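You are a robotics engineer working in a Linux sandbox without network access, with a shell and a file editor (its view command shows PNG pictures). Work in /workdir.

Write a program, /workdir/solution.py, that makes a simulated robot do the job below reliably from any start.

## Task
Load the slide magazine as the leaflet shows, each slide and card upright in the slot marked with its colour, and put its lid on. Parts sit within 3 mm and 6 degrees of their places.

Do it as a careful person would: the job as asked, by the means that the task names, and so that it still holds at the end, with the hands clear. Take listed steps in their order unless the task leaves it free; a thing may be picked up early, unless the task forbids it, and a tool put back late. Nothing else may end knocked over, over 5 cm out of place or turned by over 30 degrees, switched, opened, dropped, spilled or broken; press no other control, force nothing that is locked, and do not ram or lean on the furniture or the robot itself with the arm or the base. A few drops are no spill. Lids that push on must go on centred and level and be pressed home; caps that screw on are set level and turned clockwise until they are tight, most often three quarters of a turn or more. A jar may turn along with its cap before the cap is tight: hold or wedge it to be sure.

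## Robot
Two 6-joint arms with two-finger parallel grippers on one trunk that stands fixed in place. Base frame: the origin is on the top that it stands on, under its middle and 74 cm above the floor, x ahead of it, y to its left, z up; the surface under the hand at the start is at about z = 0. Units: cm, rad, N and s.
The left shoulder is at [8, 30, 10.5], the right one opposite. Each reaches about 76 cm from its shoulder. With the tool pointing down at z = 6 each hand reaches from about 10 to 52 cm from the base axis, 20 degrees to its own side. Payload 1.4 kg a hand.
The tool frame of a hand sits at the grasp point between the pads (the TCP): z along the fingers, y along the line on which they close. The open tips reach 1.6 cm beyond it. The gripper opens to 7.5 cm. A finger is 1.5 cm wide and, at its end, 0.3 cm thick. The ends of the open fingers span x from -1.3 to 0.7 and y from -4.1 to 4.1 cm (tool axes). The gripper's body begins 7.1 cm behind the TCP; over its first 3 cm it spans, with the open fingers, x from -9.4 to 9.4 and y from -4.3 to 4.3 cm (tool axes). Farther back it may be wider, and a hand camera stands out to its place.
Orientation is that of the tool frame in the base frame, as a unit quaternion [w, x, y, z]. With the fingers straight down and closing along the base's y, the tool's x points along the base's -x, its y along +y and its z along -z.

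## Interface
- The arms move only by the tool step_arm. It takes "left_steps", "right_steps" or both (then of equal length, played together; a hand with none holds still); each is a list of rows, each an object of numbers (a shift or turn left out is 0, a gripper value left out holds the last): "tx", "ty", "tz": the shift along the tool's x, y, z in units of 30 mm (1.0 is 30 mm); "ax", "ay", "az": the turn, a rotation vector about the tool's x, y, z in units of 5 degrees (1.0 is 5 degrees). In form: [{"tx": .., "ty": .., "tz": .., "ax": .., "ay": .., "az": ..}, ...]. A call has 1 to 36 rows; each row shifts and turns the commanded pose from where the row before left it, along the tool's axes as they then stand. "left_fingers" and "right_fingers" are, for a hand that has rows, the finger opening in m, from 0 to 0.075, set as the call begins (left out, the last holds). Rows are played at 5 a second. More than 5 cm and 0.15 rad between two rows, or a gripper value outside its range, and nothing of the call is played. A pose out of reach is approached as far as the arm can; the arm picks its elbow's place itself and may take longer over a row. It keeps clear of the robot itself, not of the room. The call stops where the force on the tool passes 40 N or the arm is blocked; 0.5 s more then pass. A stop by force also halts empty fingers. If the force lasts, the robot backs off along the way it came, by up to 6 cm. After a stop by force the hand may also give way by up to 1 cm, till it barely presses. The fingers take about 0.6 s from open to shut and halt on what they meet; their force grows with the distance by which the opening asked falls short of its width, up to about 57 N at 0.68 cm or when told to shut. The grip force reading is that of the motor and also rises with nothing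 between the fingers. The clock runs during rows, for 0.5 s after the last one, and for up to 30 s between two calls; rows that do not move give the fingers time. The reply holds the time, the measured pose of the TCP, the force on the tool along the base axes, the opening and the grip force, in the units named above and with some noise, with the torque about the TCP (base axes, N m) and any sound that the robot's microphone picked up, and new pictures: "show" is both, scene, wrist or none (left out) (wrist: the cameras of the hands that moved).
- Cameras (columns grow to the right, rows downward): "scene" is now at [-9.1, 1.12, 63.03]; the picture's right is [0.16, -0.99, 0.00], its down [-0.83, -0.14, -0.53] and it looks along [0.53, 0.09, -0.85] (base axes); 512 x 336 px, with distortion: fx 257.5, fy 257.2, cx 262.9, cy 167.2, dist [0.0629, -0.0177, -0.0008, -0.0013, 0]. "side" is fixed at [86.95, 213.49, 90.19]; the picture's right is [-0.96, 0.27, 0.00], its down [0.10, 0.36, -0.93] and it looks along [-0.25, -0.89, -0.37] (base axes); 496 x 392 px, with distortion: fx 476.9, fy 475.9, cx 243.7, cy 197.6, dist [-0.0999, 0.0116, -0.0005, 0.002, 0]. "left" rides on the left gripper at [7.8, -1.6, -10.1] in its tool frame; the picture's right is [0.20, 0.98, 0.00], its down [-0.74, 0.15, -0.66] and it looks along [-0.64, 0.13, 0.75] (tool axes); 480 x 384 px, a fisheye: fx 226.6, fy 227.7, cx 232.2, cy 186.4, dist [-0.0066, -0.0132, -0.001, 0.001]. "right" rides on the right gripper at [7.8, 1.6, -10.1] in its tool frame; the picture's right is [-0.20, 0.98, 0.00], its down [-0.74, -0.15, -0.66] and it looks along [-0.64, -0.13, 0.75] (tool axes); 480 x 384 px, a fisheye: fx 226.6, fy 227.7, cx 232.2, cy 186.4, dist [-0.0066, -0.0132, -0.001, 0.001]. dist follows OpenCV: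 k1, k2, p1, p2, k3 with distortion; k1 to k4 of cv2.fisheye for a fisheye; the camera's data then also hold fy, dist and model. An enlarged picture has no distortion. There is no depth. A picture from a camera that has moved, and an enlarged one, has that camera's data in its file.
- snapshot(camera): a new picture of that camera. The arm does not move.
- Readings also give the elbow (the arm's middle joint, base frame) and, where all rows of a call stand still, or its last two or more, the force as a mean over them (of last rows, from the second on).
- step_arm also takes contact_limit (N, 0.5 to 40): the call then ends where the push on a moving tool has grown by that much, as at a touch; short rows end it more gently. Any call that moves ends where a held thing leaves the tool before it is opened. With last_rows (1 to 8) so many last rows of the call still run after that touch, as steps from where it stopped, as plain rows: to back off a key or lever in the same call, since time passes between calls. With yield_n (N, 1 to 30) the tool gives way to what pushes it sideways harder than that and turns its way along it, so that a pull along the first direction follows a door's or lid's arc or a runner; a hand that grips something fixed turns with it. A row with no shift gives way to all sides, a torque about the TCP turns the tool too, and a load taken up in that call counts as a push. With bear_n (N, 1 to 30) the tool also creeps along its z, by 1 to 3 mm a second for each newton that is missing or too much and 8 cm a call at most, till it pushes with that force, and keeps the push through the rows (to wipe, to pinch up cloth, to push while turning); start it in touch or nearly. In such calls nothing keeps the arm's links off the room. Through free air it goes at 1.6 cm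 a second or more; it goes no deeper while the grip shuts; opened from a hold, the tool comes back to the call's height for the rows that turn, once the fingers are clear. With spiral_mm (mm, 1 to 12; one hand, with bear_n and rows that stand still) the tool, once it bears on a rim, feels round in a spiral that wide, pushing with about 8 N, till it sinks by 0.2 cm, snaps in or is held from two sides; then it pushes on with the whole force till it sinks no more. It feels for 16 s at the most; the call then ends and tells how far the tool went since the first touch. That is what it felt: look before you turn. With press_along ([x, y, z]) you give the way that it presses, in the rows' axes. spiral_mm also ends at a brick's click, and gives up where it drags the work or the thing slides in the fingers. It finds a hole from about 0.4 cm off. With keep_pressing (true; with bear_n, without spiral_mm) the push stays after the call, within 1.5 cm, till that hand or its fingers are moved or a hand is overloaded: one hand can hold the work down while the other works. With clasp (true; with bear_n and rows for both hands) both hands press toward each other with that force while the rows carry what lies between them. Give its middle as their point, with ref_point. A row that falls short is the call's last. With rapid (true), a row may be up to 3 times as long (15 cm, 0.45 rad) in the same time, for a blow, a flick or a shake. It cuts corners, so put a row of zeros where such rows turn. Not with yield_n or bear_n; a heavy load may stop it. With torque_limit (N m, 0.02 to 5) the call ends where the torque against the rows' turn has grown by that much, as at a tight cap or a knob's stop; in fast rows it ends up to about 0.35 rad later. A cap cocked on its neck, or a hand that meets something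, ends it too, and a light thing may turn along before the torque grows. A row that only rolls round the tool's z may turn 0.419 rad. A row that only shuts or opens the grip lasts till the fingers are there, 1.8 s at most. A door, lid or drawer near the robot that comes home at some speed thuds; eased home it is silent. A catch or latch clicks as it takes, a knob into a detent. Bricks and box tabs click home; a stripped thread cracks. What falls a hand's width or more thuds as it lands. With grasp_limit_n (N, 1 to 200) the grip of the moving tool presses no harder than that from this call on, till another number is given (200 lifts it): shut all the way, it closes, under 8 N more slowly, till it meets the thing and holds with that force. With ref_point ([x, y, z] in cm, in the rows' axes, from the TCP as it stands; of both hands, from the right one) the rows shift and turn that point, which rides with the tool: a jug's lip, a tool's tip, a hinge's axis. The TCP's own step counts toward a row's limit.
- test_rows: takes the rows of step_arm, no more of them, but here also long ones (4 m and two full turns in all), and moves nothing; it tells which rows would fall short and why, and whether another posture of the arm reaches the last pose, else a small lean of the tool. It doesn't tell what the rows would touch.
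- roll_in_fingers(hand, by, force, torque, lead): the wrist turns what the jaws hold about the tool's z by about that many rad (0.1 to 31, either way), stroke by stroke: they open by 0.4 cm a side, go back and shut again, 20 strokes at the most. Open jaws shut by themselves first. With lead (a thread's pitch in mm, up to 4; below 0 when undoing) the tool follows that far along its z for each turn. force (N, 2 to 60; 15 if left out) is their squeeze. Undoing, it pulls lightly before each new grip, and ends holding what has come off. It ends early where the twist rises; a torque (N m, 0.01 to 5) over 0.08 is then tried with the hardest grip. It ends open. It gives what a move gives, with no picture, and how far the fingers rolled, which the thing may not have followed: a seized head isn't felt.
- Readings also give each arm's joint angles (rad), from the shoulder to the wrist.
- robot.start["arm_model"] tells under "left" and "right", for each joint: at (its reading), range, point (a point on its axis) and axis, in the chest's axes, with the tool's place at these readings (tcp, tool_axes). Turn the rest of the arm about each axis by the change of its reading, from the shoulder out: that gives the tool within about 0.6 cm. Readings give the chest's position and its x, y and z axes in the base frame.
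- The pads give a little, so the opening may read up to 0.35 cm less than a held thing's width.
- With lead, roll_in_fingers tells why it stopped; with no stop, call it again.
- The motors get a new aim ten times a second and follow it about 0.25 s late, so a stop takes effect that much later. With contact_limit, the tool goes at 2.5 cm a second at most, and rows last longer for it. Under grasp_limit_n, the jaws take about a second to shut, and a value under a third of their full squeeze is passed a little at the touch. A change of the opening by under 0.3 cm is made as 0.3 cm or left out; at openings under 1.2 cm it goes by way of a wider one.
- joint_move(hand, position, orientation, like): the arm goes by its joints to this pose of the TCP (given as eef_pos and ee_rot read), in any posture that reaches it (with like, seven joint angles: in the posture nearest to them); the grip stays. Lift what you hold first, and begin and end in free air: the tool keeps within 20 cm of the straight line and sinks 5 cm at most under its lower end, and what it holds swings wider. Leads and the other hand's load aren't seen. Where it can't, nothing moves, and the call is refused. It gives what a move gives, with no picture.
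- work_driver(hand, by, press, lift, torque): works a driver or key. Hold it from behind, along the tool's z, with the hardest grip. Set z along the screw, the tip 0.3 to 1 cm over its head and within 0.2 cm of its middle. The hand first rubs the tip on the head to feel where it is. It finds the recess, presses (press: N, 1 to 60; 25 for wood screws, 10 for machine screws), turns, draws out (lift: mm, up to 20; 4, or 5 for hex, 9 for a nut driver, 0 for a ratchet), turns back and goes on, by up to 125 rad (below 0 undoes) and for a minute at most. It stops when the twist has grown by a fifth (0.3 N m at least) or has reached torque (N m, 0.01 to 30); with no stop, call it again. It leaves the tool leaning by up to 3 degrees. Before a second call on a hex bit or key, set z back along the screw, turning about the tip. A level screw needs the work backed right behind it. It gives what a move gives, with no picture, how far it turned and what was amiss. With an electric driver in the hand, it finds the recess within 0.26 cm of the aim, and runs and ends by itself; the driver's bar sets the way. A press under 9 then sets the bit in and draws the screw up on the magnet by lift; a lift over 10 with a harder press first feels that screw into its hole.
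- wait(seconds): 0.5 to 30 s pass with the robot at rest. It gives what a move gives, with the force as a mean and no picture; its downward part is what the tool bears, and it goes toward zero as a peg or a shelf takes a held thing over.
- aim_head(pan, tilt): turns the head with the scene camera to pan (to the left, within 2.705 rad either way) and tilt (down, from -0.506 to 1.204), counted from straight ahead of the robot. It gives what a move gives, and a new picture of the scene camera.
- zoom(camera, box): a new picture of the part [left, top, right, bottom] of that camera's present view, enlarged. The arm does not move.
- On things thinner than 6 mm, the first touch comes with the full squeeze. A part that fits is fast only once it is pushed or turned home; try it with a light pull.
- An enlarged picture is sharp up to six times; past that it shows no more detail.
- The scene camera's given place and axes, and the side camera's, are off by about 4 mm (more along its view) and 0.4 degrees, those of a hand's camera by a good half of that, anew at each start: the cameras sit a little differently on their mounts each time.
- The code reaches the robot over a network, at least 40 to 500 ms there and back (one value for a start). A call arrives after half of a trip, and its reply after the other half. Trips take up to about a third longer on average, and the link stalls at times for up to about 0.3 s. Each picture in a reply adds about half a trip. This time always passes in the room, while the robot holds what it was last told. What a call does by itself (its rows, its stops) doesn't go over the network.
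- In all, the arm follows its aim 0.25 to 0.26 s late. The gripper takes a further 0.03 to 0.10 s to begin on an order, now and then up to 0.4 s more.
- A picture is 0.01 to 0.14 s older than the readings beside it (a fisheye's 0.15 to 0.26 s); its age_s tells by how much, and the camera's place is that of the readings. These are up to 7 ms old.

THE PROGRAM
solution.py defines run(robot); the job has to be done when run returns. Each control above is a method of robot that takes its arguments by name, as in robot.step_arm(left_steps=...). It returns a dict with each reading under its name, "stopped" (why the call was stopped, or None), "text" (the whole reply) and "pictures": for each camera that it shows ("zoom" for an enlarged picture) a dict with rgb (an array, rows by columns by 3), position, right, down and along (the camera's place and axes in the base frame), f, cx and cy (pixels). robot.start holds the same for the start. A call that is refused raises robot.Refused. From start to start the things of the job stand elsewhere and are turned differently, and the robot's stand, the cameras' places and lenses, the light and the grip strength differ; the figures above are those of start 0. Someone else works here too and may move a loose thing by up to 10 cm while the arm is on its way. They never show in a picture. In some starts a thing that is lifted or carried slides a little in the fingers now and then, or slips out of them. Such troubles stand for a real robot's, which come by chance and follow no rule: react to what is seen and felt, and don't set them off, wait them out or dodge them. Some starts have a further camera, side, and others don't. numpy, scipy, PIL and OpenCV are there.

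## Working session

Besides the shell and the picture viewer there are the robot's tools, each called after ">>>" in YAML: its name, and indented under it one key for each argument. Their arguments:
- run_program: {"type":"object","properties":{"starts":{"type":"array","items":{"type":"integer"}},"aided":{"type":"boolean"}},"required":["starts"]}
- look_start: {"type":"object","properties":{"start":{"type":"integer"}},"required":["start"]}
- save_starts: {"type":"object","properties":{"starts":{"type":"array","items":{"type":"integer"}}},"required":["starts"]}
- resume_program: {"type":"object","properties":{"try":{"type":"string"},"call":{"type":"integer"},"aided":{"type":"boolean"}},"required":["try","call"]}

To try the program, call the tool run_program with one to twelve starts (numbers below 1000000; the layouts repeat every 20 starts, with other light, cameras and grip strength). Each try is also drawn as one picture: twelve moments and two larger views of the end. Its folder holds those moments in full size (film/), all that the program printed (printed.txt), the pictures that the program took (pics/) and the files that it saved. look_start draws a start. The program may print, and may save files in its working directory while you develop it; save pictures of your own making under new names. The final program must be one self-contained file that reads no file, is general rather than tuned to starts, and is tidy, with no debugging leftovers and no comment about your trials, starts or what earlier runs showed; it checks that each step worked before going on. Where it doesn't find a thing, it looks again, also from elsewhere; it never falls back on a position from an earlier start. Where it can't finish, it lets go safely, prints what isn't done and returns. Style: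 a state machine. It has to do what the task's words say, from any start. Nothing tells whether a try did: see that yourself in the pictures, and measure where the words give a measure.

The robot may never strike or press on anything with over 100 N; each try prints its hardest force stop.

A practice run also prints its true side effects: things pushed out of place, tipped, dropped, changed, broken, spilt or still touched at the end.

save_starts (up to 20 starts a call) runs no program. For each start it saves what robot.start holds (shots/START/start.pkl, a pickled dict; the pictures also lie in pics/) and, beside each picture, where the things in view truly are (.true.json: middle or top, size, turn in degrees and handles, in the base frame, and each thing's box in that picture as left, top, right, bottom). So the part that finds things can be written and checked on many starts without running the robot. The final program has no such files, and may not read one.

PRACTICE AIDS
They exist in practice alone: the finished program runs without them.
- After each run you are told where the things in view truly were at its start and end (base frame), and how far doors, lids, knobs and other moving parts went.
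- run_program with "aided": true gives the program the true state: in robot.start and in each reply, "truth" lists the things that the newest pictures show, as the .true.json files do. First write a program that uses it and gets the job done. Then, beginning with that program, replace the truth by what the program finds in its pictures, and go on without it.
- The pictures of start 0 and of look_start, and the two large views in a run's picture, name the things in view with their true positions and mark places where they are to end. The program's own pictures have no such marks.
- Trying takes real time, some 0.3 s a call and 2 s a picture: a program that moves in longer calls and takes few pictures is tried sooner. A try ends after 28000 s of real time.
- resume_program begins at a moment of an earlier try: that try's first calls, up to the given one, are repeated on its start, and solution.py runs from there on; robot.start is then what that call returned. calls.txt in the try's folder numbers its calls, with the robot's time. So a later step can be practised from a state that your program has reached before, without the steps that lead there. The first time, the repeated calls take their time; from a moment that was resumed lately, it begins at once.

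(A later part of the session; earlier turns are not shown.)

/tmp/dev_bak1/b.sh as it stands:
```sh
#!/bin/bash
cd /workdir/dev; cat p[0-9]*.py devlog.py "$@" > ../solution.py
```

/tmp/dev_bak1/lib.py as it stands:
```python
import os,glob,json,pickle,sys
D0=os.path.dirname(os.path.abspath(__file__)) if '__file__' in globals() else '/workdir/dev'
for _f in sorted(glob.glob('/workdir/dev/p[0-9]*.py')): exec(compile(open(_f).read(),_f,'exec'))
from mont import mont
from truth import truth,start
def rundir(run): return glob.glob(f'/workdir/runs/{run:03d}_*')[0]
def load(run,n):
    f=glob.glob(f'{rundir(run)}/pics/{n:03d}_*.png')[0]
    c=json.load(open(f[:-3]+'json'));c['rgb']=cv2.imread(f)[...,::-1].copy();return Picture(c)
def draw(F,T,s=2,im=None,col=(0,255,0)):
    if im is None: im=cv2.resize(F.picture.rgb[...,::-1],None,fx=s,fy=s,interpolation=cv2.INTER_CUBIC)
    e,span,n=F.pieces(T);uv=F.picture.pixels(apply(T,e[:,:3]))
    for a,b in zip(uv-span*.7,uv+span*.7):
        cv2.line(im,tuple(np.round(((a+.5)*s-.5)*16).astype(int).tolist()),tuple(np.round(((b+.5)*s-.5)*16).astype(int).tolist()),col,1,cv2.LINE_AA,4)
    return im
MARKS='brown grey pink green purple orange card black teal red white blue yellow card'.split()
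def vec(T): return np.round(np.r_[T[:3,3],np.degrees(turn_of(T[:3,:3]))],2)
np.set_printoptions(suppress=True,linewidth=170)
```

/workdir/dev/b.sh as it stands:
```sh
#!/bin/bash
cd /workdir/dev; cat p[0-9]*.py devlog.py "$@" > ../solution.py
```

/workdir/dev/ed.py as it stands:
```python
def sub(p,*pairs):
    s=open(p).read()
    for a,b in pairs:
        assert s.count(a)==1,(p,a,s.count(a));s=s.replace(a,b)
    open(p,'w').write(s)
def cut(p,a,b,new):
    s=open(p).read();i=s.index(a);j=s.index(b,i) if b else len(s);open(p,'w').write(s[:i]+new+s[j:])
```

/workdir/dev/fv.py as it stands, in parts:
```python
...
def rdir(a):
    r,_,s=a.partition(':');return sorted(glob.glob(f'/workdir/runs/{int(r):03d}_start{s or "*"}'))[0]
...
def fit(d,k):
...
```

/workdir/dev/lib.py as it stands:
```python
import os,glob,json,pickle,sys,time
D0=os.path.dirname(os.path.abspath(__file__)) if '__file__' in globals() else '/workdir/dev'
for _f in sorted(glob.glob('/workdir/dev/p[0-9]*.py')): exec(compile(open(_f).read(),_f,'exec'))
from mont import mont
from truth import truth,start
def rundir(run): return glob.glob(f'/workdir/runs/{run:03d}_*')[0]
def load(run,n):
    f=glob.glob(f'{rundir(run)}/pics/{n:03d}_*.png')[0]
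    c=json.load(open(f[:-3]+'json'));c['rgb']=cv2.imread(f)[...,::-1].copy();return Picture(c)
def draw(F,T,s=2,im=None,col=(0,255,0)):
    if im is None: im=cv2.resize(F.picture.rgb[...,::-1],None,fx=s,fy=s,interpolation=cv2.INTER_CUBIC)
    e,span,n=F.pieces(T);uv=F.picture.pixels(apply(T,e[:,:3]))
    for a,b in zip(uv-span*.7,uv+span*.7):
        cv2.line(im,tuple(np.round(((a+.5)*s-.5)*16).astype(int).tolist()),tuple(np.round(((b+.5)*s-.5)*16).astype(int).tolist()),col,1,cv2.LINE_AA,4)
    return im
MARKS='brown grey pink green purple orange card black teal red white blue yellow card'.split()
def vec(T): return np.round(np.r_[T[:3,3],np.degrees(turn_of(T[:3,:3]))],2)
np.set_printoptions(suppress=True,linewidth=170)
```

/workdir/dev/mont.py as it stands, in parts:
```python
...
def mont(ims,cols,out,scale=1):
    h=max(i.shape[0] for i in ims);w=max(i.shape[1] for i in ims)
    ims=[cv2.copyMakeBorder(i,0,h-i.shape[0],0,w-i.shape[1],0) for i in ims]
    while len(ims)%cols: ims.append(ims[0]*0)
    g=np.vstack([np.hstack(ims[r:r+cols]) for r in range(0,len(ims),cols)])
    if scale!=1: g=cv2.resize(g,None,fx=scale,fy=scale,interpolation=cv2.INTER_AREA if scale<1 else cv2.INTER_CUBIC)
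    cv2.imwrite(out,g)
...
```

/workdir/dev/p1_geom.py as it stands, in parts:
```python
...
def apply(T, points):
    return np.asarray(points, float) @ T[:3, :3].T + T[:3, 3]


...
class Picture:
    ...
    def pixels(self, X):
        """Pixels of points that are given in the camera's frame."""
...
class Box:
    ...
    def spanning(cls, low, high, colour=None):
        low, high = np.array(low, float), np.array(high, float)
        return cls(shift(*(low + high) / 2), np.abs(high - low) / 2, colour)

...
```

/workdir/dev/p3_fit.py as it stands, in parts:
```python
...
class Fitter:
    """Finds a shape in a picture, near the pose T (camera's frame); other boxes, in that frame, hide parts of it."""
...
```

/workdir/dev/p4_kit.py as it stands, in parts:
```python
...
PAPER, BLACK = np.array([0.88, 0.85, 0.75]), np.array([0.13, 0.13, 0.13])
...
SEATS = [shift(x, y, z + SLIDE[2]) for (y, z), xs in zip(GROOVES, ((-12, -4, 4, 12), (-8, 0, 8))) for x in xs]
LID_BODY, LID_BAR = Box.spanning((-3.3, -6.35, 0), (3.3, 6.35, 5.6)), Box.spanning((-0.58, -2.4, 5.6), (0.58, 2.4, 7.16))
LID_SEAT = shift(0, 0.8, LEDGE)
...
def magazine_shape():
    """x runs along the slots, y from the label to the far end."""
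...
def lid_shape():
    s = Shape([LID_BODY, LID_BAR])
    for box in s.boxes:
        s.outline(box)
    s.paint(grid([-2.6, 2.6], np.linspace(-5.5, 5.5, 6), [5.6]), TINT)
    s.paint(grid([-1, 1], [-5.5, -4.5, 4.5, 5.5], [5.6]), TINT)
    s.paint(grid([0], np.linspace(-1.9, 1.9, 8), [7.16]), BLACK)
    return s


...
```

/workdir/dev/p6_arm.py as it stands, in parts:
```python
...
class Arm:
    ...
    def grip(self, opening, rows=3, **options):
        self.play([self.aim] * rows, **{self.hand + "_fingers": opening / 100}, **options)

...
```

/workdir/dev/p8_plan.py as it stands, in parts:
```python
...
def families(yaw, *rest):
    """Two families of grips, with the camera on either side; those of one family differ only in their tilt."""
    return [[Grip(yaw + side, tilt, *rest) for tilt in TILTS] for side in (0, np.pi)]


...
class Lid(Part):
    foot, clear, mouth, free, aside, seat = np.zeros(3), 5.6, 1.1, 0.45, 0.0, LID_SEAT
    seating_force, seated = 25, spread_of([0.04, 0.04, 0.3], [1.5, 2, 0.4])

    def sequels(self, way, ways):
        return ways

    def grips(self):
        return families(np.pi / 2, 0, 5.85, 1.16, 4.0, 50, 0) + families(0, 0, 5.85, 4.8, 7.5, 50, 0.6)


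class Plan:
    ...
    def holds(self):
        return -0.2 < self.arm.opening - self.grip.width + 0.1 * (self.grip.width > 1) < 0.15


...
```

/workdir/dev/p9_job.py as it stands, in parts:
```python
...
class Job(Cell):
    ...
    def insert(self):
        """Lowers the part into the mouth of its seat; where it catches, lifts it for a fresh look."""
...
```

```bash
cd /workdir/dev; python3 sm.py 22 | cut -c1-1300; grep -n "lid" ../runs/022_start5/log.txt | grep -v TRUTH | head -24 | cut -c1-190
```

```text
022_start0 |24:l-bro i |47:l-gre i {ins #46 gre 0.63>0.70 [0.1, 0.0, 0.0, 0.0, -1.6, -0.0]} |72:l-pin i {ins #76 pin 0.82>0.90 [-0.1, 0.1, -0.0, 0.3, -0.7, 0.2]} |94:l-gre i |116:l-pur |118:l-pur i {ins #121 pur 0.60>0.67 [-0.0, -0.0, 0.0, -0.0, 0.6, -0.0]} |142:l-ora i {ins #151 ora 0.81>0.89 [-0.0, 0.0, -0.0, 0.1, -0.7, 0.1]} |166:l-car {gra #159 car 0.60>0.72 [-0.1, 0.0, 0.2, -0.0, -1.3, -0.1]} i |193:l-bla i i |229:l-tea i {ins #231 tea 0.72>0.82 [-0.0, -0.0, -0.1, 0.3, -0.9, 0.1]} |255:l-red {car #241 red 0.83>0.91 [-0.1, -0.0, -0.0, -0.1, 1.2, 0.0]} i {ins #255 red 0.75>0.86 [-0.0, 0.0, -0.1, 0.1, -0.8, 0.1]} |283:l-whi i {ins #273 whi 0.68>0.78 [-0.2, 0.0, 0.0, 0.0, 0.6, -0.0]} i {ins #281 whi 0.65>0.75 [-0.1, -0.0, -0.1, -0.0, 1.2, -0.0]} |318:l-blu i i {ins #319 blu 0.68>0.75 [0.0, -0.0, 0.0, -0.1, 1.1, 0.1]} |354:l-yel i {ins #343 yel 0.76>0.86 [0.0, 0.0, -0.1, -0.5, 0.5, 0.1]} |381:l-car i i |418:l-lid |420:l-lid <426 PRINT Trouble: the fingers missed the lid> recover |433:l-lid <439 PRINT Trouble: the fingers missed the lid> recover |446:l-lid {#402 lid 0.29} {app #403 lid 0.29>0.21 [-1.7, 4.6, -0.0, -0.0, 0.0, -1.3]} <448 PRINT Trouble: the lid isn't where it was> recover {#410 lid 0.05} {sea #411 lid 0.05>0.44 [-0.6, -6.5, 0.0, 0.0, -0.1, -0.8]} |453:l-lid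 {app #413
022_start1 |24:l-bro i {ins #28 bro 0.77>0.84 [0.0, 0.0, -0.1, 0.4, -0.8, 0.1]} |48:l-gre i |74:l-pin i |102:l-gre i |125:l-pur i |150:l-ora i |174:l-car {car #158 car 0.66>0.78 [-0.2, 0.0, -0.1, -0.0, 0.7, 0.1]} i |198:l-bla i |221:l-tea i |246:l-red i |273:l-whi i {ins #262 whi 0.61>0.69 [-0.1, -0.0, 0.0, -0.0, 1.1, -0.0]} |300:l-blu i |323:l-yel i |346:l-car i |372:l-lid i <404 PRINT The magazine is loaded and its lid is on.> <404 END cpu 180.386791094>
022_start13 |23:r-bro |25:r-bro i |48:r-gre i |72:r-pin i |95:r-gre i |122:r-pur |124:r-pur {gra #114 pur 0.74>0.82 [0.2, 0.0, -0.1, -0.1, -1.2, -0.1]} i |156:l-ora i |183:r-car {gra #166 car 0.79>0.91 [0.2, 0.0, -0.0, 0.1, -1.7, 0.0]} i |211:l-bla i |238:r-tea i |264:l-red i {ins #254 red 0.77>0.86 [-0.1, 0.0, -0.1, 0.3, -0.4, 0.2]} |288:r-whi i |312:r-blu i |337:r-yel i |364:l-car {car #336 car 0.42>0.90 [-0.0, 0.0, -0.6, -0.0, 1.0, 0.1]} i |389:r-lid |391:r-lid i <423 PRINT The magazine is loaded and its lid is on.> <423 END cpu 191.67807509500003>
022_start3 |24:l-bro {app #6 rac 0.52>0.69 [-0.8, 1.2, -0.1, -0.2, -0.2, -0.3]} |26:l-bro i |52:l-gre i {ins #49 gre 0.67>0.74 [0.1, 0.0, -0.0, 0.0, -1.6, -0.0]} {ins #55 gre 0.62>0.73 [-0.0, 0.0, -0.1, 0.5, -1.1, 0.3]} |75:l-pin {car #65 pin 0.79>0.87 [-0.1, 0.0, 0.1, 0.0, 1.1, 0.0]} i {ins #79 pin 0.71>0.80 [-0.0, 0.0, -0.0, 0.3, -0.9, 0.2]} |101:l-gre i {ins #103 gre 0.63>0.75 [-0.0, -0.0, -0.1, 0.3, -1.0, 0.2]} |125:l-pur |127:l-pur i i {ins #138 pur 0.66>0.76 [0.0, 0.0, -0.0, -0.2, 0.9, 0.2]} |162:l-ora i |185:l-car i i {ins #188 car 0.72>0.78 [0.1, 0.0, -0.0, 0.0, -1.3, -0.0]} {ins #194 car 0.58>0.66 [-0.0, -0.0, -0.1, 0.1, -2.8, 0.1]} |219:l-bla i {ins #212 bla 0.84>0.91 [-0.1, -0.0, -0.1, -0.0, 0.2, -0.0]} {ins #218 bla 0.68>0.75 [0.0, -0.0, -0.1, -0.0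, 1.0, 0.1]} |241:l-tea i {ins #236 tea 0.68>0.79 [-0.0, -0.0, -0.1, -0.0, -0.4, 0.0]} {ins #242 tea 0.72>0.82 [0.0, -0.0, -0.1, -0.3, 0.8, 0.1]} |265:l-red i {ins #266 red 0.70>0.77 [-0.0, 0.0, 0.0, 0.1, -0.9, 0.0]} |288:l-whi i |313:l-blu i |337:l-yel i {ins #332 yel 0.66>0.75 [-0.1, -0.0, -0.1, -0.0, 0.9, -0.0]} |361:l-car {car #348 car 0.73>0.82 [-0.1, 0.0, 0.1, -0.0, -1.6, -0.1]} i |385:l-lid i <419 PRINT The magazine is loaded and its lid is on.> <419 END cpu 195.802926163>
022_start5 |31:r-bro i {ins #28 bro 0.73>0.83 [-0.0, -0.0, -0.1, 0.2, 0.3, -0.1]} |56:r-gre i |80:r-pin i {ins #76 pin 0.75>0.84 [-0.0, -0.1, -0.1, 0.8, 0.3, 0.0]} |103:r-gre i i {ins #108 gre 0.70>0.78 [-0.0, 0.1, -0.1, -0.2, -0.2, -0.1]} |138:r-pur i {ins #132 pur 0.74>0.82 [-0.0, -0.0, -0.1, 0.0, 0.2, 0.1]} |163:r-ora i {ins #156 ora 0.72>0.90 [-0.0, 0.0, -0.2, -0.6, -0.1, -0.2]} |186:r-car {gra #164 car 0.59>0.80 [0.6, -0.0, 0.0, -0.3, 1.0, 0.1]} i |211:r-bla i |237:r-tea i |261:r-red {app #230 rac 0.43>0.62 [-0.8, -0.4, 0.0, 0.1, -0.0, -0.4]} i |285:r-whi i |308:r-blu i |334:r-yel i |358:r-car i {ins #348 car 0.65>0.70 [-0.0, -0.1, -0.1, 0.3, -0.0, 0.1]} |380:r-lid <385 PRINT Trouble: the fingers missed the lid> recover |392:r-lid {app #362 lid 0.73>0.76 [-0.1, 0.0, -0.1, -0.1, -0.1, 0.6]} <397 PRINT Trouble: the fingers missed the lid> recover |404:r-lid {app #374 lid 0.67>0.75 [-0.2, 0.1, -0.1, -0.1, -0.1, 0.7]} <409 PRINT Trouble: the fingers missed the lid> recover |416:r-lid {app #386 lid 0.75>0.75 [-0.2, 0.2, 0.0, 0.1, 0.0, 0.3]} <421 PRINT Trouble: the fingers missed the lid> recover |428:r-lid {app #398 lid 0.76>0.76 [-0.2, 0.1, -0.0, 0.1, -0.1, 0.4]} <433 PRINT Trouble: the fingers missed the lid> recover |440:r-lid {app #410 lid 0.75>0.77 [-0.1, 0.1, -0.0, 0.0, -0.
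022_start9 |24:r-bro i |48:r-gre i |70:r-pin i |94:r-gre i i i i {ins #124 gre 0.69>0.78 [-0.0, -0.1, -0.1, -0.5, -0.3, -0.2]} |148:r-pur |150:r-pur i {ins #145 pur 0.80>0.95 [0.0, -0.1, 0.0, -2.7, 0.0, -0.0]} |177:r-ora {car #161 ora 0.64>0.87 [0.0, -0.0, -0.1, -0.0, 1.5, -0.0]} i |204:r-car i i i |250:r-bla i |273:r-tea i {ins #263 tea 0.76>0.84 [0.0, 0.0, -0.1, 0.1, 0.4, 0.1]} |298:r-red i i i {ins #303 red 0.67>0.80 [-0.1, -0.1, -0.1, -0.5, -0.6, -0.2]} |341:r-whi i |367:r-blu i |391:r-yel i |416:r-car i |441:r-lid |443:r-lid i i <483 PRINT The magazine is loaded and its lid is on.> <483 END cpu 209.16860573>
576:[380 670s] APPROACH right lid op=0.87 grip=[  1.26   0.     7.37 159.66   0.   -83.11] cost=1.76 q=[-0.29  0.8   1.13  0.44  0.94 -0.54]
578:[382 677s]   #349   lid      s=0.77 c=0.85 n=104 d=[ 0.56  0.49 -0.09 -0.08 -0.18  0.84] sd=[1.33 1.4  0.12] x2=1
579:[382 677s]   #350 W lid      s=0.77 c=0.85 n=104 d=[ 0.56  0.49 -0.09 -0.08 -0.18  0.85] sd=[1.79 1.84 0.12] x2=1
580:[383 680s] GRASP right lid op=7.49
581:[384 680s]   #351   lid      s=0.80 c=0.78 n=91 d=[ 0.16  0.01 -0.04  0.21  0.03 -0.27] sd=[0.11 0.11 0.07] x2=4
582:[384 680s]   #352 W lid      s=0.80 c=0.77 n=91 d=[ 0.17  0.01 -0.04  0.22  0.01 -0.29] sd=[1.2  1.21 0.07] x2=1
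583:[385 682s] PRINT Trouble: the fingers missed the lid
584:[385 682s] RECOVER right lid op=4.9
586:[388 691s] SEARCH right lid op=5.4
593:[392 691s]   #359   lid      s=0.74 c=0.97 n=138 d=[ 0.04 -0.15 -0.06  0.11 -0.19 -0.64] sd=[0.12 0.12 0.1 ] x2=6
594:[392 691s]   #360 W lid      s=0.75 c=0.97 n=138 d=[ 0.09 -0.23  0.02  0.11 -0.11 -0.73] sd=[1.21 1.21 0.1 ] x2=0
595:[392 691s] CHOOSE right lid op=5.4
596:[392 691s] APPROACH right lid op=5.4 grip=[  1.26   0.     7.37 159.66   0.   -83.11] cost=2.25 q=[-0.31  0.79  1.14  0.45  0.93 -0.56]
598:[394 701s]   #361   lid      s=0.73 c=0.78 n=100 d=[-0.04 -0.03 -0.01  0.06 -0.05  0.31] sd=[0.13 0.15 0.11] x2=1
599:[394 701s]   #362 W lid      s=0.76 c=0.90 n=100 d=[-0.13  0.01 -0.11 -0.06 -0.14  0.57] sd=[1.21 1.21 0.11] x2=1
600:[395 704s] GRASP right lid op=7.49
601:[396 704s]   #363   lid      s=0.78 c=0.77 n=91 d=[ 0.16 -0.03 -0.05  0.1  -0.05 -0.2 ] sd=[0.11 0.12 0.07] x2=3
602:[396 704s]   #364 W lid      s=0.78 c=0.76 n=91 d=[ 0.17 -0.03 -0.04  0.1  -0.06 -0.21] sd=[1.21 1.21 0.07] x2=1
603:[397 706s] PRINT Trouble: the fingers missed the lid
604:[397 706s] RECOVER right lid op=4.9
606:[400 714s] SEARCH right lid op=5.4
613:[404 714s]   #371   lid      s=0.73 c=0.97 n=138 d=[ 0.07  0.01  0.02  0.11 -0.02 -0.51] sd=[0.1  0.11 0.06] x2=2
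614:[404 714s]   #372 W lid      s=0.73 c=0.97 n=138 d=[ 0.08  0.01  0.02  0.13 -0.03 -0.61] sd=[1.2  1.21 0.06] x2=1
615:[404 714s] CHOOSE right lid op=5.4
```

```bash
cd /workdir/dev; grep -h "RECOVER\|CARRY.*lid" ../runs/022_start{5,0}/log.txt | sed 's/.*\] //' | cut -c1-40 | sort | uniq -c;  sed -n '/APPROACH left lid/,$p' ../runs/022_start0/log.txt | grep -v "TRUTH\|route\|rack\|magaz" | cut -c1-170 | head -70; python3 fv.py 22:5 2 1.5 351 363
```

```text
      1 CARRY left lid op=1.15 off=[-36.12 -14.5
      2 RECOVER left lid op=4.93
      1 RECOVER left lid op=7.5
     20 RECOVER right lid op=4.9
[418 737s] APPROACH left lid op=0.9 grip=[ -0.73   0.     7.6    0.   150.    -0.  ] cost=1.29 q=[1.09 0.5  1.43 0.7  1.69 0.22]
[420 744s]   #376   lid      s=0.83 c=0.98 n=115 d=[ 1.54  0.47  0.02 -0.03 -0.1   0.86] sd=[1.22 1.37 0.08] x2=2
[420 744s]   #377 W lid      s=0.83 c=0.98 n=115 d=[ 1.54  0.47  0.02 -0.03 -0.1   0.89] sd=[1.71 1.82 0.08] x2=1
[420 744s] CHOOSE left lid op=7.47
[420 744s] APPROACH left lid op=7.47 grip=[ -0.85   0.     7.58   0.   145.    -0.  ] cost=1.30 q=[1.09 0.48 1.49 0.57 1.71 0.21]
[422 747s]   #378   lid      s=0.78 c=0.94 n=106 d=[ 0.14  0.05  0.1  -0.07 -0.19  0.2 ] sd=[0.12 0.12 0.07] x2=3
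[422 747s]   #379 W lid      s=0.77 c=0.93 n=106 d=[ 0.2   0.02  0.05 -0.07 -0.15 -0.13] sd=[1.21 1.21 0.07] x2=1
[423 750s] GRASP left lid op=7.47
[424 750s]   #380   lid      s=0.79 c=0.95 n=98 d=[-0.05  0.    0.09 -0.05 -0.29 -0.42] sd=[0.11 0.11 0.07] x2=3
[424 750s]   #381 W lid      s=0.80 c=0.94 n=98 d=[-0.05  0.01  0.1  -0.11 -0.33 -0.58] sd=[1.2  1.21 0.07] x2=3
[425 752s]     nudge [ 0.13 -0.07  0.18 -0.09 -0.22  0.42] -> [ 0.04 -0.11  0.21  0.03 -0.31  0.2 ] [ 2  0 -2  2 -2 -2] lag [ -8  23  18 -20   6 -14] [ -7  10  10  13 -17
[426 755s] PRINT Trouble: the fingers missed the lid
[426 755s] RECOVER left lid op=4.93
[429 764s] SEARCH left lid op=5.42
[433 764s]   #388   lid      s=0.77 c=0.97 n=133 d=[-0.11  0.08  0.02  0.13 -0.21 -0.51] sd=[0.12 0.13 0.13] x2=4
[433 764s]   #389 W lid      s=0.78 c=0.97 n=133 d=[-0.13  0.07  0.06  0.08 -0.22 -0.66] sd=[1.21 1.21 0.13] x2=1
[433 764s] CHOOSE left lid op=5.42
[433 764s] APPROACH left lid op=5.42 grip=[ -1.17   0.     7.44   0.   130.    -0.  ] cost=1.56 q=[1.11 0.31 1.89 0.09 1.77 0.18]
[435 774s]   #390   lid      s=0.75 c=0.88 n=102 d=[ 0.2  -0.09  0.16 -0.17 -0.3   0.23] sd=[0.13 0.14 0.1 ] x2=4
[435 774s]   #391 W lid      s=0.74 c=0.88 n=102 d=[ 0.23 -0.1   0.14 -0.11 -0.24  0.41] sd=[1.21 1.21 0.1 ] x2=2
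[436 777s] GRASP left lid op=7.5
[437 777s]   #392   lid      s=0.82 c=0.85 n=96 d=[-0.06 -0.05  0.09 -0.18 -0.1   0.16] sd=[0.1  0.11 0.07] x2=3
[437 777s]   #393 W lid      s=0.82 c=0.83 n=96 d=[-0.07 -0.06  0.1  -0.15 -0.08  0.23] sd=[1.2  1.21 0.07] x2=2
[438 779s]     nudge [ 0.13  0.07  0.06  0.14 -0.16  0.04] -> [ 0.11 -0.02  0.11  0.09 -0.18  0.04] [ 2  2 -4  2  0  1] lag [  0  24  16 -23 -14   6] [ -2   9  13 -13 -22
[439 782s] PRINT Trouble: the fingers missed the lid
[439 782s] RECOVER left lid op=4.93
[442 791s] SEARCH left lid op=5.42
[446 791s]   #400   lid      s=0.77 c=0.97 n=133 d=[ 0.01 -0.01  0.03  0.13 -0.13 -0.48] sd=[0.08 0.09 0.07] x2=2
[446 791s]   #401 W lid      s=0.78 c=0.97 n=133 d=[ 0.02 -0.01  0.02  0.09 -0.14 -0.63] sd=[1.2  1.2  0.07] x2=1
[446 791s] CHOOSE left lid op=5.42
[446 791s] APPROACH left lid op=5.42 grip=[ -0.85   0.     7.58   0.   145.    -0.  ] cost=1.80 q=[1.09 0.47 1.5  0.57 1.71 0.2 ]
[448 801s]   #402   lid      s=0.29 c=0.17 n=115 d=[-0.24 -0.01 -0.1   0.06  0.15 -0.25] sd=[0.13 0.14 0.08] x2=4
[448 801s]   #403 W lid      s=0.21 c=0.49 n=120 d=[-1.71  4.59 -0.01 -0.    0.01 -1.27] sd=[1.21 1.21 0.08] x2=17
[448 801s] PRINT Trouble: the lid isn't where it was
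[448 801s] RECOVER left lid op=7.5
[449 807s] SEARCH left lid op=7.5
[453 807s]   #410   lid      s=0.05 c=-0.33 n=133 d=[-0.02  0.03 -0.   -0.01 -0.01 -0.02] sd=[0.09 0.09 0.06] x2=0
[453 807s]   #411 W lid      s=0.44 c=0.66 n=116 d=[-0.57 -6.48  0.01  0.01 -0.11 -0.78] sd=[1.2  1.2  0.06] x2=29
[453 807s] CHOOSE left lid op=7.5
[453 807s] APPROACH left lid op=7.5 grip=[ -1.17   0.     7.44   0.   130.    -0.  ] cost=2.05 q=[1.27 0.37 1.8  0.15 1.88 0.27]
[455 818s]   #412   lid      s=0.38 c=0.29 n=102 d=[ 0.27  0.01  0.17 -0.15 -0.3   0.45] sd=[0.13 0.16 0.1 ] x2=6
[455 818s]   #413 W lid      s=0.74 c=0.93 n=101 d=[ 0.23 -1.88  0.24 -0.23 -0.36  0.67] sd=[1.21 1.21 0.1 ] x2=9
[455 818s] CHOOSE left lid op=7.5
[455 818s] APPROACH left lid op=7.5 grip=[  0.     1.48   7.08  83.74  83.74 -58.63] cost=1.90 q=[ 0.91  0.88  1.07  1.03  0.35 -1.4 ]
[457 824s]     creep [ 0.12 -0.   -0.1 ]
[457 824s]   #414   lid      s=0.51 c=0.68 n=60 d=[ 0.07  0.23 -0.16  0.03  0.05 -0.12] sd=[0.15 0.17 0.09] x2=5
[457 824s]   #415 W lid      s=0.58 c=0.66 n=60 d=[-0.13  0.3  -0.17  0.    0.08 -2.28] sd=[1.21 1.21 0.09] x2=4
[458 827s] GRASP left lid op=3.97
[459 827s]     creep [ 0.13  0.01 -0.09]
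[459 827s]   #416   lid      s=0.75 c=0.00 n=36 d=[ 0.01  0.    0.15  0.06 -0.17  0.29] sd=[0.11 0.11 0.07] x2=6
[459 827s]   #417 W lid      s=0.59 c=0.00 n=37 d=[ 0.45 -0.06 -0.   -0.01 -0.09  5.48] sd=[1.21 1.21 0.07] x2=1
[460 829s]     nudge [ 0.21 -0.12 -0.02 -0.48 -0.63 -0.21] -> [-0.   -0.08  0.09 -0.5  -0.3  -0.27] [ 2 -7 11 -5 -5  5] lag [ -5  25  17 -11 -18 -13] [ -6  17  -2  28 -20
[463 835s]   #418   lid      s=0.80 c=0.00 n=36 d=[ 0.05 -0.07  0.21  0.25 -0.33 -0.35] sd=[0.05 0.13 0.1 ] x2=7
[463 835s]   #419 W lid      s=0.79 c=0.00 n=36 d=[ 0.05 -0.07  0.22  0.13 -0.34 -0.34] sd=[0.05 0.7  0.37] x2=3
[463 835s] CARRY left lid op=1.15 off=[-36.12 -14.59   4.77   0.78   0.45 -95.33]
[465 841s]   #420   lid      s=0.78 c=0.00 n=36 d=[ 0.01 -0.    0.02  0.03  0.   -0.06] sd=[0.04 0.04 0.04] x2=0
[465 841s]   #421 W lid      s=0.78 c=0.00 n=36 d=[ 0.01 -0.    0.02 -0.02  0.01 -0.05] sd=[0.04 0.69 0.36] x2=0
[466 841s] ALIGN left lid op=1.15 off=[-0.38  0.44  5.12  0.86  0.73  0.34]
[468 845s]   #424   lid      s=0.79 c=0.00 n=36 d=[ 0.   -0.01  0.01 -0.03  0.04 -0.02] sd=[0.03 0.04 0.04] x2=0
[468 845s]   #425 W lid      s=0.80 c=0.00 n=36 d=[ 0.   -0.01  0.02 -0.14  0.04 -0.01] sd=[0.03 0.69 0.36] x2=0
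[470 849s]     nudge [-0.46  0.23 -0.61  0.28  1.1   0.34] -> [-0.4   0.02 -0.5   0.01  0.75  0.07] [  4   1   3 -13  -2   5] lag [ -2  21   9 -38  -9  -8] [ -6   9   5 -
[471 850s]     nudge [-0.4   0.02 -0.5   0.01  0.75  0.07] -> [-0.3   0.   -0.41 -0.12  0.42  0.16] [  0   0   2 -10   0   3] lag [ -6   9   5 -40 -20   6] [ -3  10   2 -
[472 851s]     nudge [-0.3   0.   -0.41 -0.12  0.42  0.16] -> [-0.29  0.06 -0.42 -0.11  0.43  0.26] [-1  0  0  0  0  0] lag [ -3  10   2 -34  -7  -1] [ -2  10   2 -39  -8
[473 853s]     nudge [-0.29  0.06 -0.42 -0.11  0.43  0.26] -> [-0.32  0.02 -0.42 -0.3   0.59  0.35] [ 0  0  1 -1  0  5] lag [ -2  10   2 -39  -8  -1] [ -2  10   1 -40  -7
[474 854s]     nudge [-0.32  0.02 -0.42 -0.3   0.59  0.35] -> [-0.32 -0.02 -0.4  -0.31  0.52  0.27] [ 1  0  0 -2  0  0] lag [ -2  10   1 -40  -7   5] [ -3  10   1 -38  -7
[474 854s] INSERT left lid op=1.15 off=[-0.16  0.12  1.26 -0.62 -0.09  0.27]
[475 855s]     dip 0.65 [-0.16  0.12  1.26 -0.62 -0.09  0.27] -> [-0.05  0.09  0.91 -0.25  0.15  0.34] [-1 18 -1 -8  0 -1] lag [ -3  10   1 -38  -7   2] [-2 23  2 -3 -7  
[476 857s]     dip 0.46 [-0.05  0.09  0.91 -0.25  0.15  0.34] -> [-0.06  0.08  0.62  0.1   0.46  0.32] [ 0 12 -1 -3  0  0] lag [-2 23  2 -3 -7  3] [-2 22  3  0 -7  2] [-1
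[477 857s]   #428   lid      s=0.80 c=0.00 n=35 d=[-0.01 -0.    0.    0.01  0.07  0.05] sd=[0.03 0.03 0.03] x2=0
[477 857s]   #429 W lid      s=0.80 c=0.00 n=35 d=[-0.01 -0.    0.01 -0.01  0.07  0.06] sd=[0.03 0.69 0.35] x2=0
```

View /workdir/v/a.png

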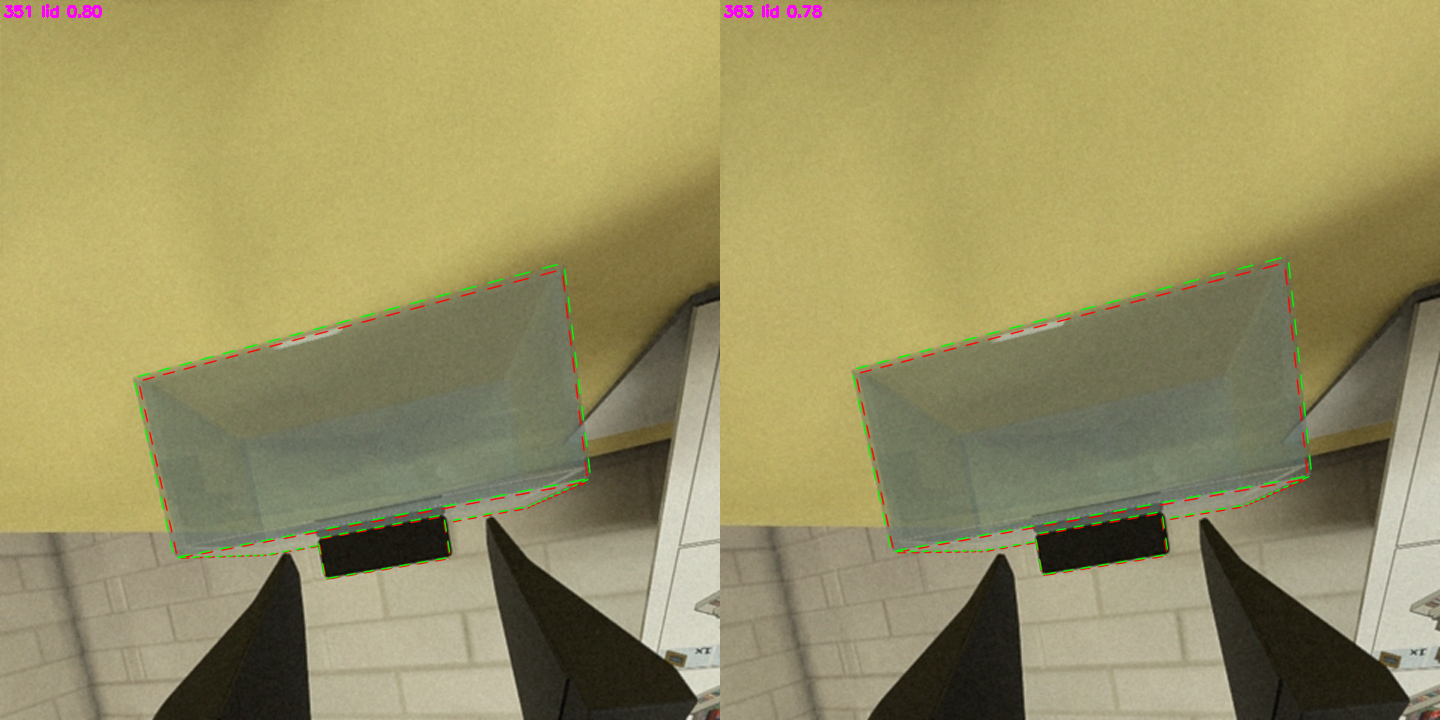

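```bash
cd /workdir/dev; cat > /tmp/e5.py <<'E'
import sys;sys.path.insert(0,'/workdir/dev')
from ed import *
sub('p4_kit.py',("Box.spanning((-0.58, -2.4, 5.6), (0.58, 2.4, 7.16))","Box.spanning((-0.6, -2.48, 5.6), (0.6, 2.48, 7.18))"),("[7.16]), BLACK","[7.18]), BLACK"))
sub('p8_plan.py',("5.85, 1.16, 4.0, 50, 0) + families(0, 0, 5.85, 4.8, 7.5","5.85, 1.2, 4.0, 50, 0) + families(0, 0, 5.85, 5.0, 7.5"),
("return -0.2 < self.arm.opening - self.grip.width + 0.1 * (self.grip.width > 1) < 0.15","return abs(self.arm.opening + 0.03 - 0.98 * self.grip.width) < 0.17 + 0.03 * self.grip.width"),
("5.6, 1.1, 0.45, 0.0","5.6, 1.4, 0.45, 0.0"))
E
python3 /tmp/e5.py; grep -h "CARRY" ../runs/022_*/log.txt | sed 's/.*CARRY [a-z]* //; s/ off.*//' | sed 's/.* op/op/' | sort | uniq -c | tr '\n' ' '; echo; sed -n '/^\[94 /,/^\[148 /p' ../runs/022_start9/log.txt | grep -v "route\|magaz\|rack\| W " | cut -c1-215
```

```text
      8 op=0.19      22 op=0.2       7 op=0.21      21 op=0.22      13 op=0.23       6 op=0.24       3 op=0.25       2 op=0.26       1 op=0.27       1 op=1.12       1 op=1.13       2 op=1.15       1 op=1.16       1 op=4.93 
[94 181s]   #75   pink     s=0.87 c=0.81 n=19 d=[ 0.04  0.    0.03  0.4  -0.15 -0.1 ] sd=[0.07 0.06 0.05] x2=1
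[94 181s] CHOOSE right pink op=0.99 off=[ 0.03 -0.    0.01  0.35 -0.11 -0.07] DONE
[94 181s] APPROACH right green op=0.99 grip=[  0.47   0.     3.15 177.27   0.   -31.26] cost=1.08 q=[ 0.93  0.12  1.92  1.12  1.22 -1.65]
[97 193s]   #79   green    s=0.78 c=0.57 n=30 d=[ 0.06  0.01  0.   -0.2   0.04  0.1 ] sd=[0.26 0.07 0.05] x2=0
[98 197s] GRASP right green op=2.41
[99 197s]   #82   green    s=0.69 c=0.46 n=30 d=[-0.   -0.01  0.    0.05 -0.04  0.03] sd=[0.09 0.04 0.04] x2=0
[102 204s]   #83   green    s=0.87 c=0.70 n=23 d=[ 0.04 -0.01 -0.07 -0.11  0.54  0.1 ] sd=[0.11 0.03 0.1 ] x2=1
[102 204s] CARRY right green op=0.2 off=[  19.15   13.53    6.59    0.52    0.66 -158.24]
[104 213s]   #85   green    s=0.86 c=0.62 n=23 d=[ 0.01  0.    0.01  0.02 -0.03 -0.04] sd=[0.06 0.03 0.07] x2=0
[105 213s] ALIGN right green op=0.2 off=[ 0.17  0.41  6.63 -0.33 -0.04  0.35]
[107 218s]   #89   green    s=0.86 c=0.55 n=23 d=[ 0.01  0.    0.    0.05 -0.02 -0.02] sd=[0.06 0.03 0.07] x2=0
[109 221s]     nudge [ 0.09 -0.08 -0.33 -0.02  0.28 -0.14] -> [-0.01 -0.08 -0.26 -0.13  0.44  0.53] [  1  -2   0   1  -4 -11] lag [ 4 11  7 -4 17 14] [  1 -26   4  -5 -15 -13] [3.5, 2.9, 0.5]
[110 222s]     nudge [-0.01 -0.08 -0.26 -0.13  0.44  0.53] -> [-0.06  0.03 -0.11  0.2   0.4   0.57] [ 0 -4  0  1 -5  0] lag [  1 -26   4  -5 -15 -13] [  1 -28   4  -4 -12  -5] [3.5, 2.2, -0.1]
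[110 222s] INSERT right green op=0.2 off=[ 0.03 -0.05  2.61 -0.81 -0.24  0.57]
[111 225s]     dip 1.01 [ 0.04 -0.08  2.61 -0.81 -0.24  0.57] -> [ 0.02  0.01  1.87  0.02 -0.4   0.51] [-1 15  5 -6  0  0] lag [  1 -28   4  -4 -12  -5] [ 2 28 -1  2 -6 -5] [-19  18] [0.6, -1.3, 3.7]
[112 227s]     dip 0.80 [ 0.02  0.01  1.87  0.02 -0.4   0.51] -> [-0.03  0.03  1.82  0.06 -0.42  0.44] [-1  0  1 -1  0  0] lag [ 2 28 -1  2 -6 -5] [ 4 37 -2  3 -6 -5] [-19  18] [-2.3, -1.2, 3.7]
[113 227s]   #93   green    s=0.84 c=0.56 n=23 d=[-0.    0.    0.    0.02  0.02 -0.  ] sd=[0.06 0.03 0.07] x2=0
[115 230s] ALIGN right green op=0.2 off=[ 0.01  0.05  2.94  0.95 -0.61  0.48]
[117 232s]   #97   green    s=0.87 c=0.55 n=23 d=[ 0.   -0.    0.    0.03 -0.02 -0.01] sd=[0.05 0.03 0.07] x2=0
[119 235s]     nudge [ 0.03 -0.19 -0.33 -0.3   0.72 -0.24] -> [ 0.05 -0.07 -0.28  0.26  0.78 -0.34] [ -3  -1  -1  -2 -13   0] lag [  7   2  23 -18  13  10] [  5 -27   5  -2  -8   6] [3.8, 1.7, 1.4]
[120 237s]     nudge [ 0.05 -0.07 -0.28  0.26  0.78 -0.34] -> [-0.    0.01  0.04  0.68  0.63 -0.09] [-1 -8  0  1 -6 -5] lag [  5 -27   5  -2  -8   6] [  3 -26   5  -3 -11 -15] [4.7, 2.3, 0.6]
[120 237s] INSERT right green op=0.2 off=[-0.04 -0.09  2.76 -0.9  -0.76 -0.1 ]
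[121 239s]     dip 1.17 [-0.01 -0.12  2.77 -0.9  -0.76 -0.1 ] -> [ 0.05  0.02  1.96  0.12 -0.98  0.03] [ 0 16  6 -5 -1 -2] lag [  3 -26   5  -3 -11 -15] [ 2 32 -1  1 -5 -3] [-19  19] [-3.1, -1.2, 2.8]
[122 241s]     dip 0.80 [ 0.05  0.02  1.96  0.12 -0.98  0.03] -> [ 0.13 -0.01  1.96  0.1  -0.97  0.13] [2 0 0 0 0 0] lag [ 2 32 -1  1 -5 -3] [ 1 39 -1  2 -5 -4] [-19  19] [-1.1, -0.8, 4.7]
[123 241s]   #101   green    s=0.81 c=0.56 n=23 d=[ 0.    0.    0.    0.01  0.01 -0.  ] sd=[0.05 0.03 0.07] x2=0
[125 245s] ALIGN right green op=0.2 off=[ 0.14  0.1   2.95  1.14 -1.19  0.1 ]
[127 247s]   #105   green    s=0.86 c=0.55 n=23 d=[ 0.01 -0.    0.    0.02 -0.05 -0.01] sd=[0.05 0.03 0.07] x2=0
[129 250s]     nudge [ 0.   -0.18 -0.19 -0.11  0.34 -0.12] -> [-0.01  0.03 -0.15  0.38  0.3  -0.34] [  1  -2   0  -1 -10   6] lag [ 8 13 11 -9 14 12] [  2 -23   5  -3 -10  12] [3.1, 2.1, 0.4]
[129 250s] INSERT right green op=0.2 off=[-0.   -0.08  2.57 -1.   -0.32 -0.35]
[130 252s]     dip 0.98 [ 0.01 -0.12  2.57 -1.   -0.32 -0.35] -> [-0.01  0.02  1.9  -0.15 -0.44 -0.5 ] [-1 13  5 -3  0  2] lag [  2 -23   5  -3 -10  12] [ 3 30 -1  0 -7  4] [-19  19] [-0.2, -1.1, 2.2]
[131 255s]     dip 0.80 [-0.01  0.02  1.9  -0.15 -0.44 -0.5 ] -> [-0.04  0.04  1.86 -0.12 -0.43 -0.53] [-1  0  1 -1  0  0] lag [ 3 30 -1  0 -7  4] [ 3 39 -2  2 -7  4] [-19  19] [-1.4, -1.0, 2.2]
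[132 255s]   #109   green    s=0.82 c=0.56 n=23 d=[ 0.    0.    0.    0.03 -0.01  0.01] sd=[0.05 0.03 0.07] x2=0
[134 258s] ALIGN right green op=0.2 off=[-0.01 -0.13  2.94  0.51 -0.59 -0.55]
[136 260s]   #113   green    s=0.85 c=0.56 n=23 d=[ 0.   -0.    0.    0.03 -0.03 -0.01] sd=[0.05 0.03 0.07] x2=0
[138 264s]     nudge [ 0.04 -0.18 -0.46 -0.16  0.36 -0.4 ] -> [-0.1  -0.11 -0.1   0.43  0.26 -0.13] [ -1 -13   5   0 -11  -6] lag [ 8 11  4 -3 13  8] [  4 -18  -2  -3 -10 -12] [4.2, 3.2, 0.3]
[139 265s]     nudge [-0.1  -0.11 -0.1   0.43  0.26 -0.13] -> [ 0.01 -0.02 -0.08  0.7  -0.12 -1.03] [ 0 -2  2 -3  0 17] lag [  4 -18  -2  -3 -10 -12] [ 2 -8 -3  0 -6 13] [2.1, 0.9, -0.6]
[139 265s] INSERT right green op=0.2 off=[-0.05 -0.04  2.64 -1.52 -0.32 -1.04]
[140 267s]     dip 1.04 [-0.04 -0.11  2.64 -1.52 -0.32 -1.04] -> [ 0.04  0.02  1.94 -0.62 -0.54 -1.1 ] [ 0 15  4 -3 -1  2] lag [ 2 -8 -3  0 -6 13] [ 2 30 -8  3 -5  4] [-19  19] [-3.0, -2.0, 1.2]
[141 269s]     dip 0.80 [ 0.04  0.02  1.94 -0.62 -0.54 -1.1 ] -> [-0.12  0.02  1.81 -0.49 -0.34 -1.11] [-2  4  0 -2  4 -2] lag [ 2 30 -8  3 -5  4] [ 4 36 -8  5 -9  6] [-19  19] [-2.8, -3.3, 2.7]
[142 269s]   #117   green    s=0.83 c=0.55 n=23 d=[ 0.    0.    0.01  0.02 -0.06 -0.  ] sd=[0.05 0.03 0.06] x2=0
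[143 269s]     creep [ 0.01 -0.01 -0.58]
[143 269s] RELEASE right green op=0.2 off=[-0.16  0.06  1.31  0.22 -0.48 -1.13]
[145 275s] INSPECT right green op=0.82 off=[0. 0. 0. 0. 0. 0.]
[148 276s]   #123   green    s=0.69 c=0.68 n=20 d=[ 0.   -0.03 -0.01  0.53 -0.04  0.01] sd=[0.07 0.06 0.05] x2=0
```

```bash
cd /workdir/dev; cat > /tmp/z.py <<'E'
import sys;sys.path.insert(0,'/workdir/dev')
from fv import *
d=rdir(sys.argv[1]);ims=[]
for a in sys.argv[2:]:
    k=int(a);z=fit(d,k);P=z['pic'];m=fit(d,k+2)
    u=P.pixels(apply(z['fit'],[[2.5,0,-2.5],[-2.5,0,-2.5]]));X=apply(z['fit'],[[2.5,0,-2.5],[-2.5,0,-2.5]]);c=u[np.argmin(X[:,1]/X[:,2])]
    for drawit in(0,1):
        s=5;im=cv2.resize(P.rgb[...,::-1],None,fx=s,fy=s,interpolation=cv2.INTER_CUBIC)
        if drawit:
            draw(z['F'],z['fit'],s,im);draw(Fitter(P,magazine_shape(),m['fit'],m['F'].hiding),m['fit'],s,im,(0,0,255))
        ims.append(cv2.getRectSubPix(im,(480,480),tuple(((c+[0,15])*s).tolist())))
mont(ims,4,'/workdir/v/a.png')
E
python3 /tmp/z.py 22:9 93 101 109 117
```

```text
(no output)
```

View /workdir/v/a.png

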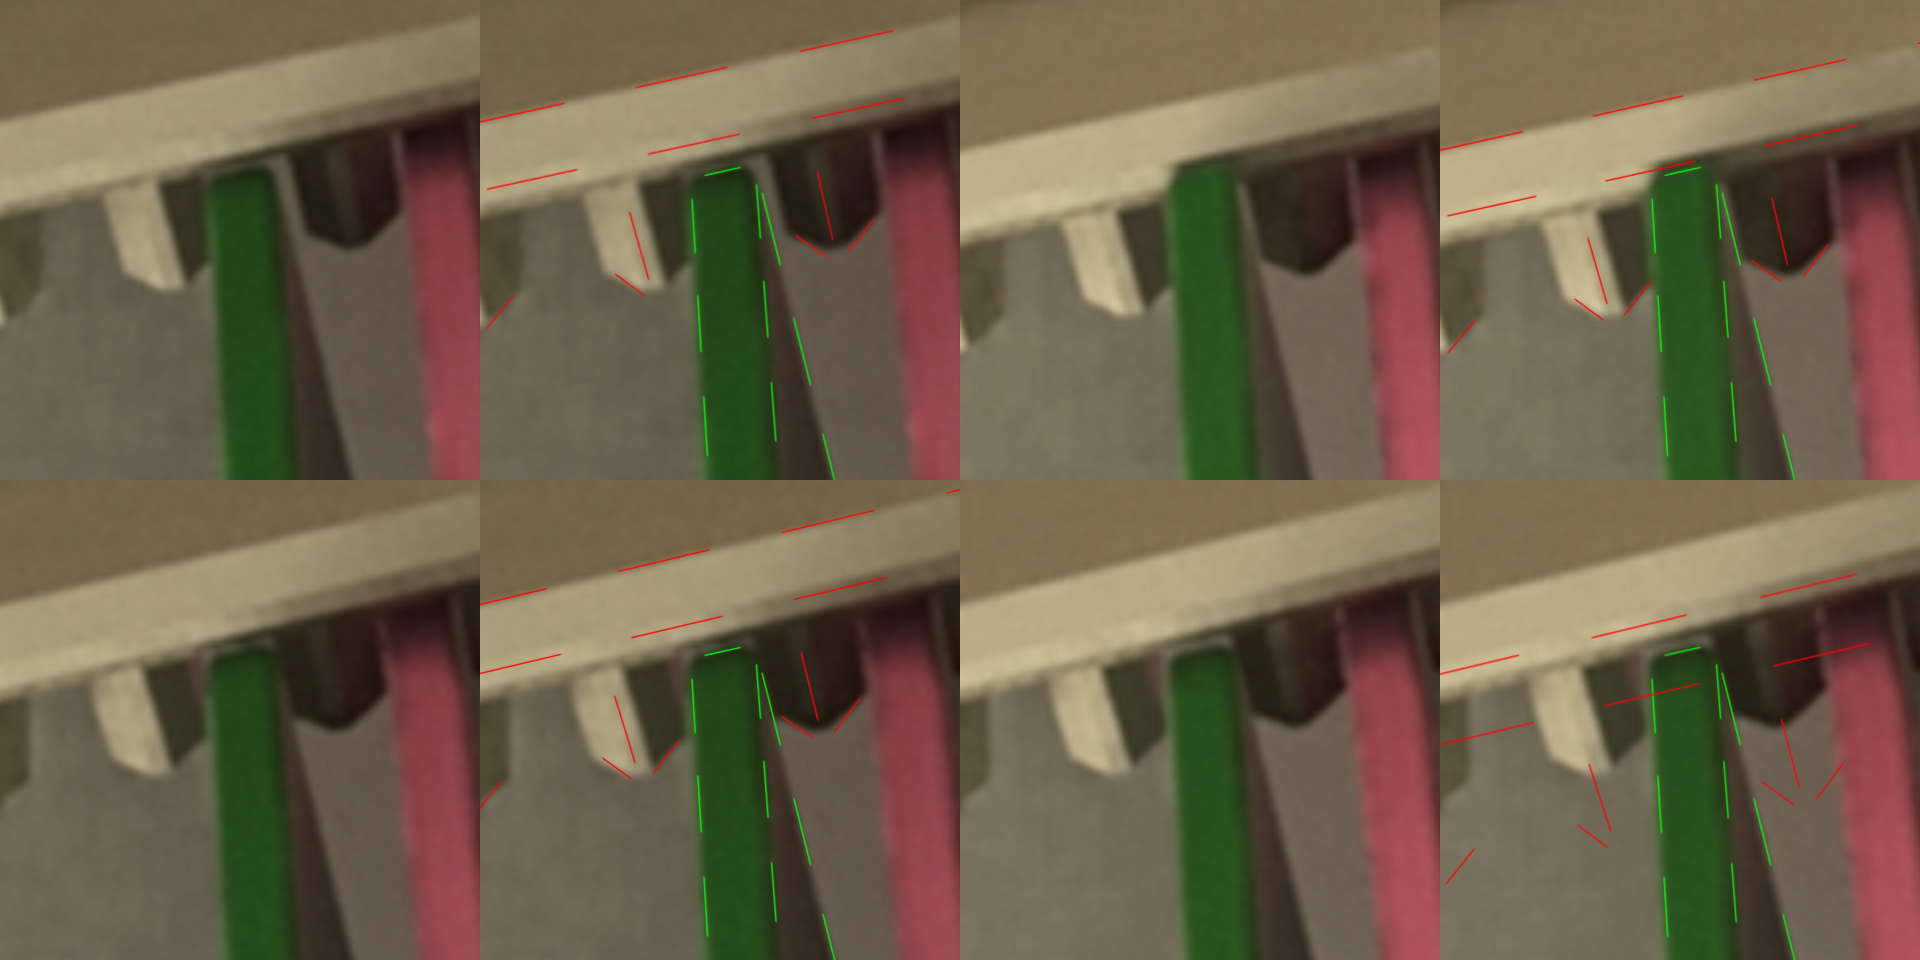

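```bash
cd /workdir/dev; ./b.sh; export OMP_NUM_THREADS=1 OPENBLAS_NUM_THREADS=1; for s in 0 1 2 3 4 5 6 7 8 9 10 11 12 13 14 15 16 17 18; do echo -n "$s: "; python3 mock.py $s 2>&1 | tail -2 | tr '\n' ' ' | cut -c1-120; echo " sd=$(grep -c SET_DOWN /tmp/mock/log.txt)"; done | tr -d '\n' | sed 's/The magazine is loaded and its lid is on./ok/g; s/sd=[0-9]*/& |/g'
```

```text
0: ok  sd=01 |: ok  sd=02 |: ok  sd=03 |: ok  sd=04 |: ok  sd=05 |: ok  sd=06 |: ok  sd=07 |: ok  sd=08 |: ok  sd=09 |: ok  sd=010 |: ok  sd=011 |: ok  sd=012 |: ok  sd=013 |: ok  sd=014 |: ok  sd=015 |: ok  sd=016 |: ok  sd=017 |: ok  sd=518 |: ok  sd=0 |
```

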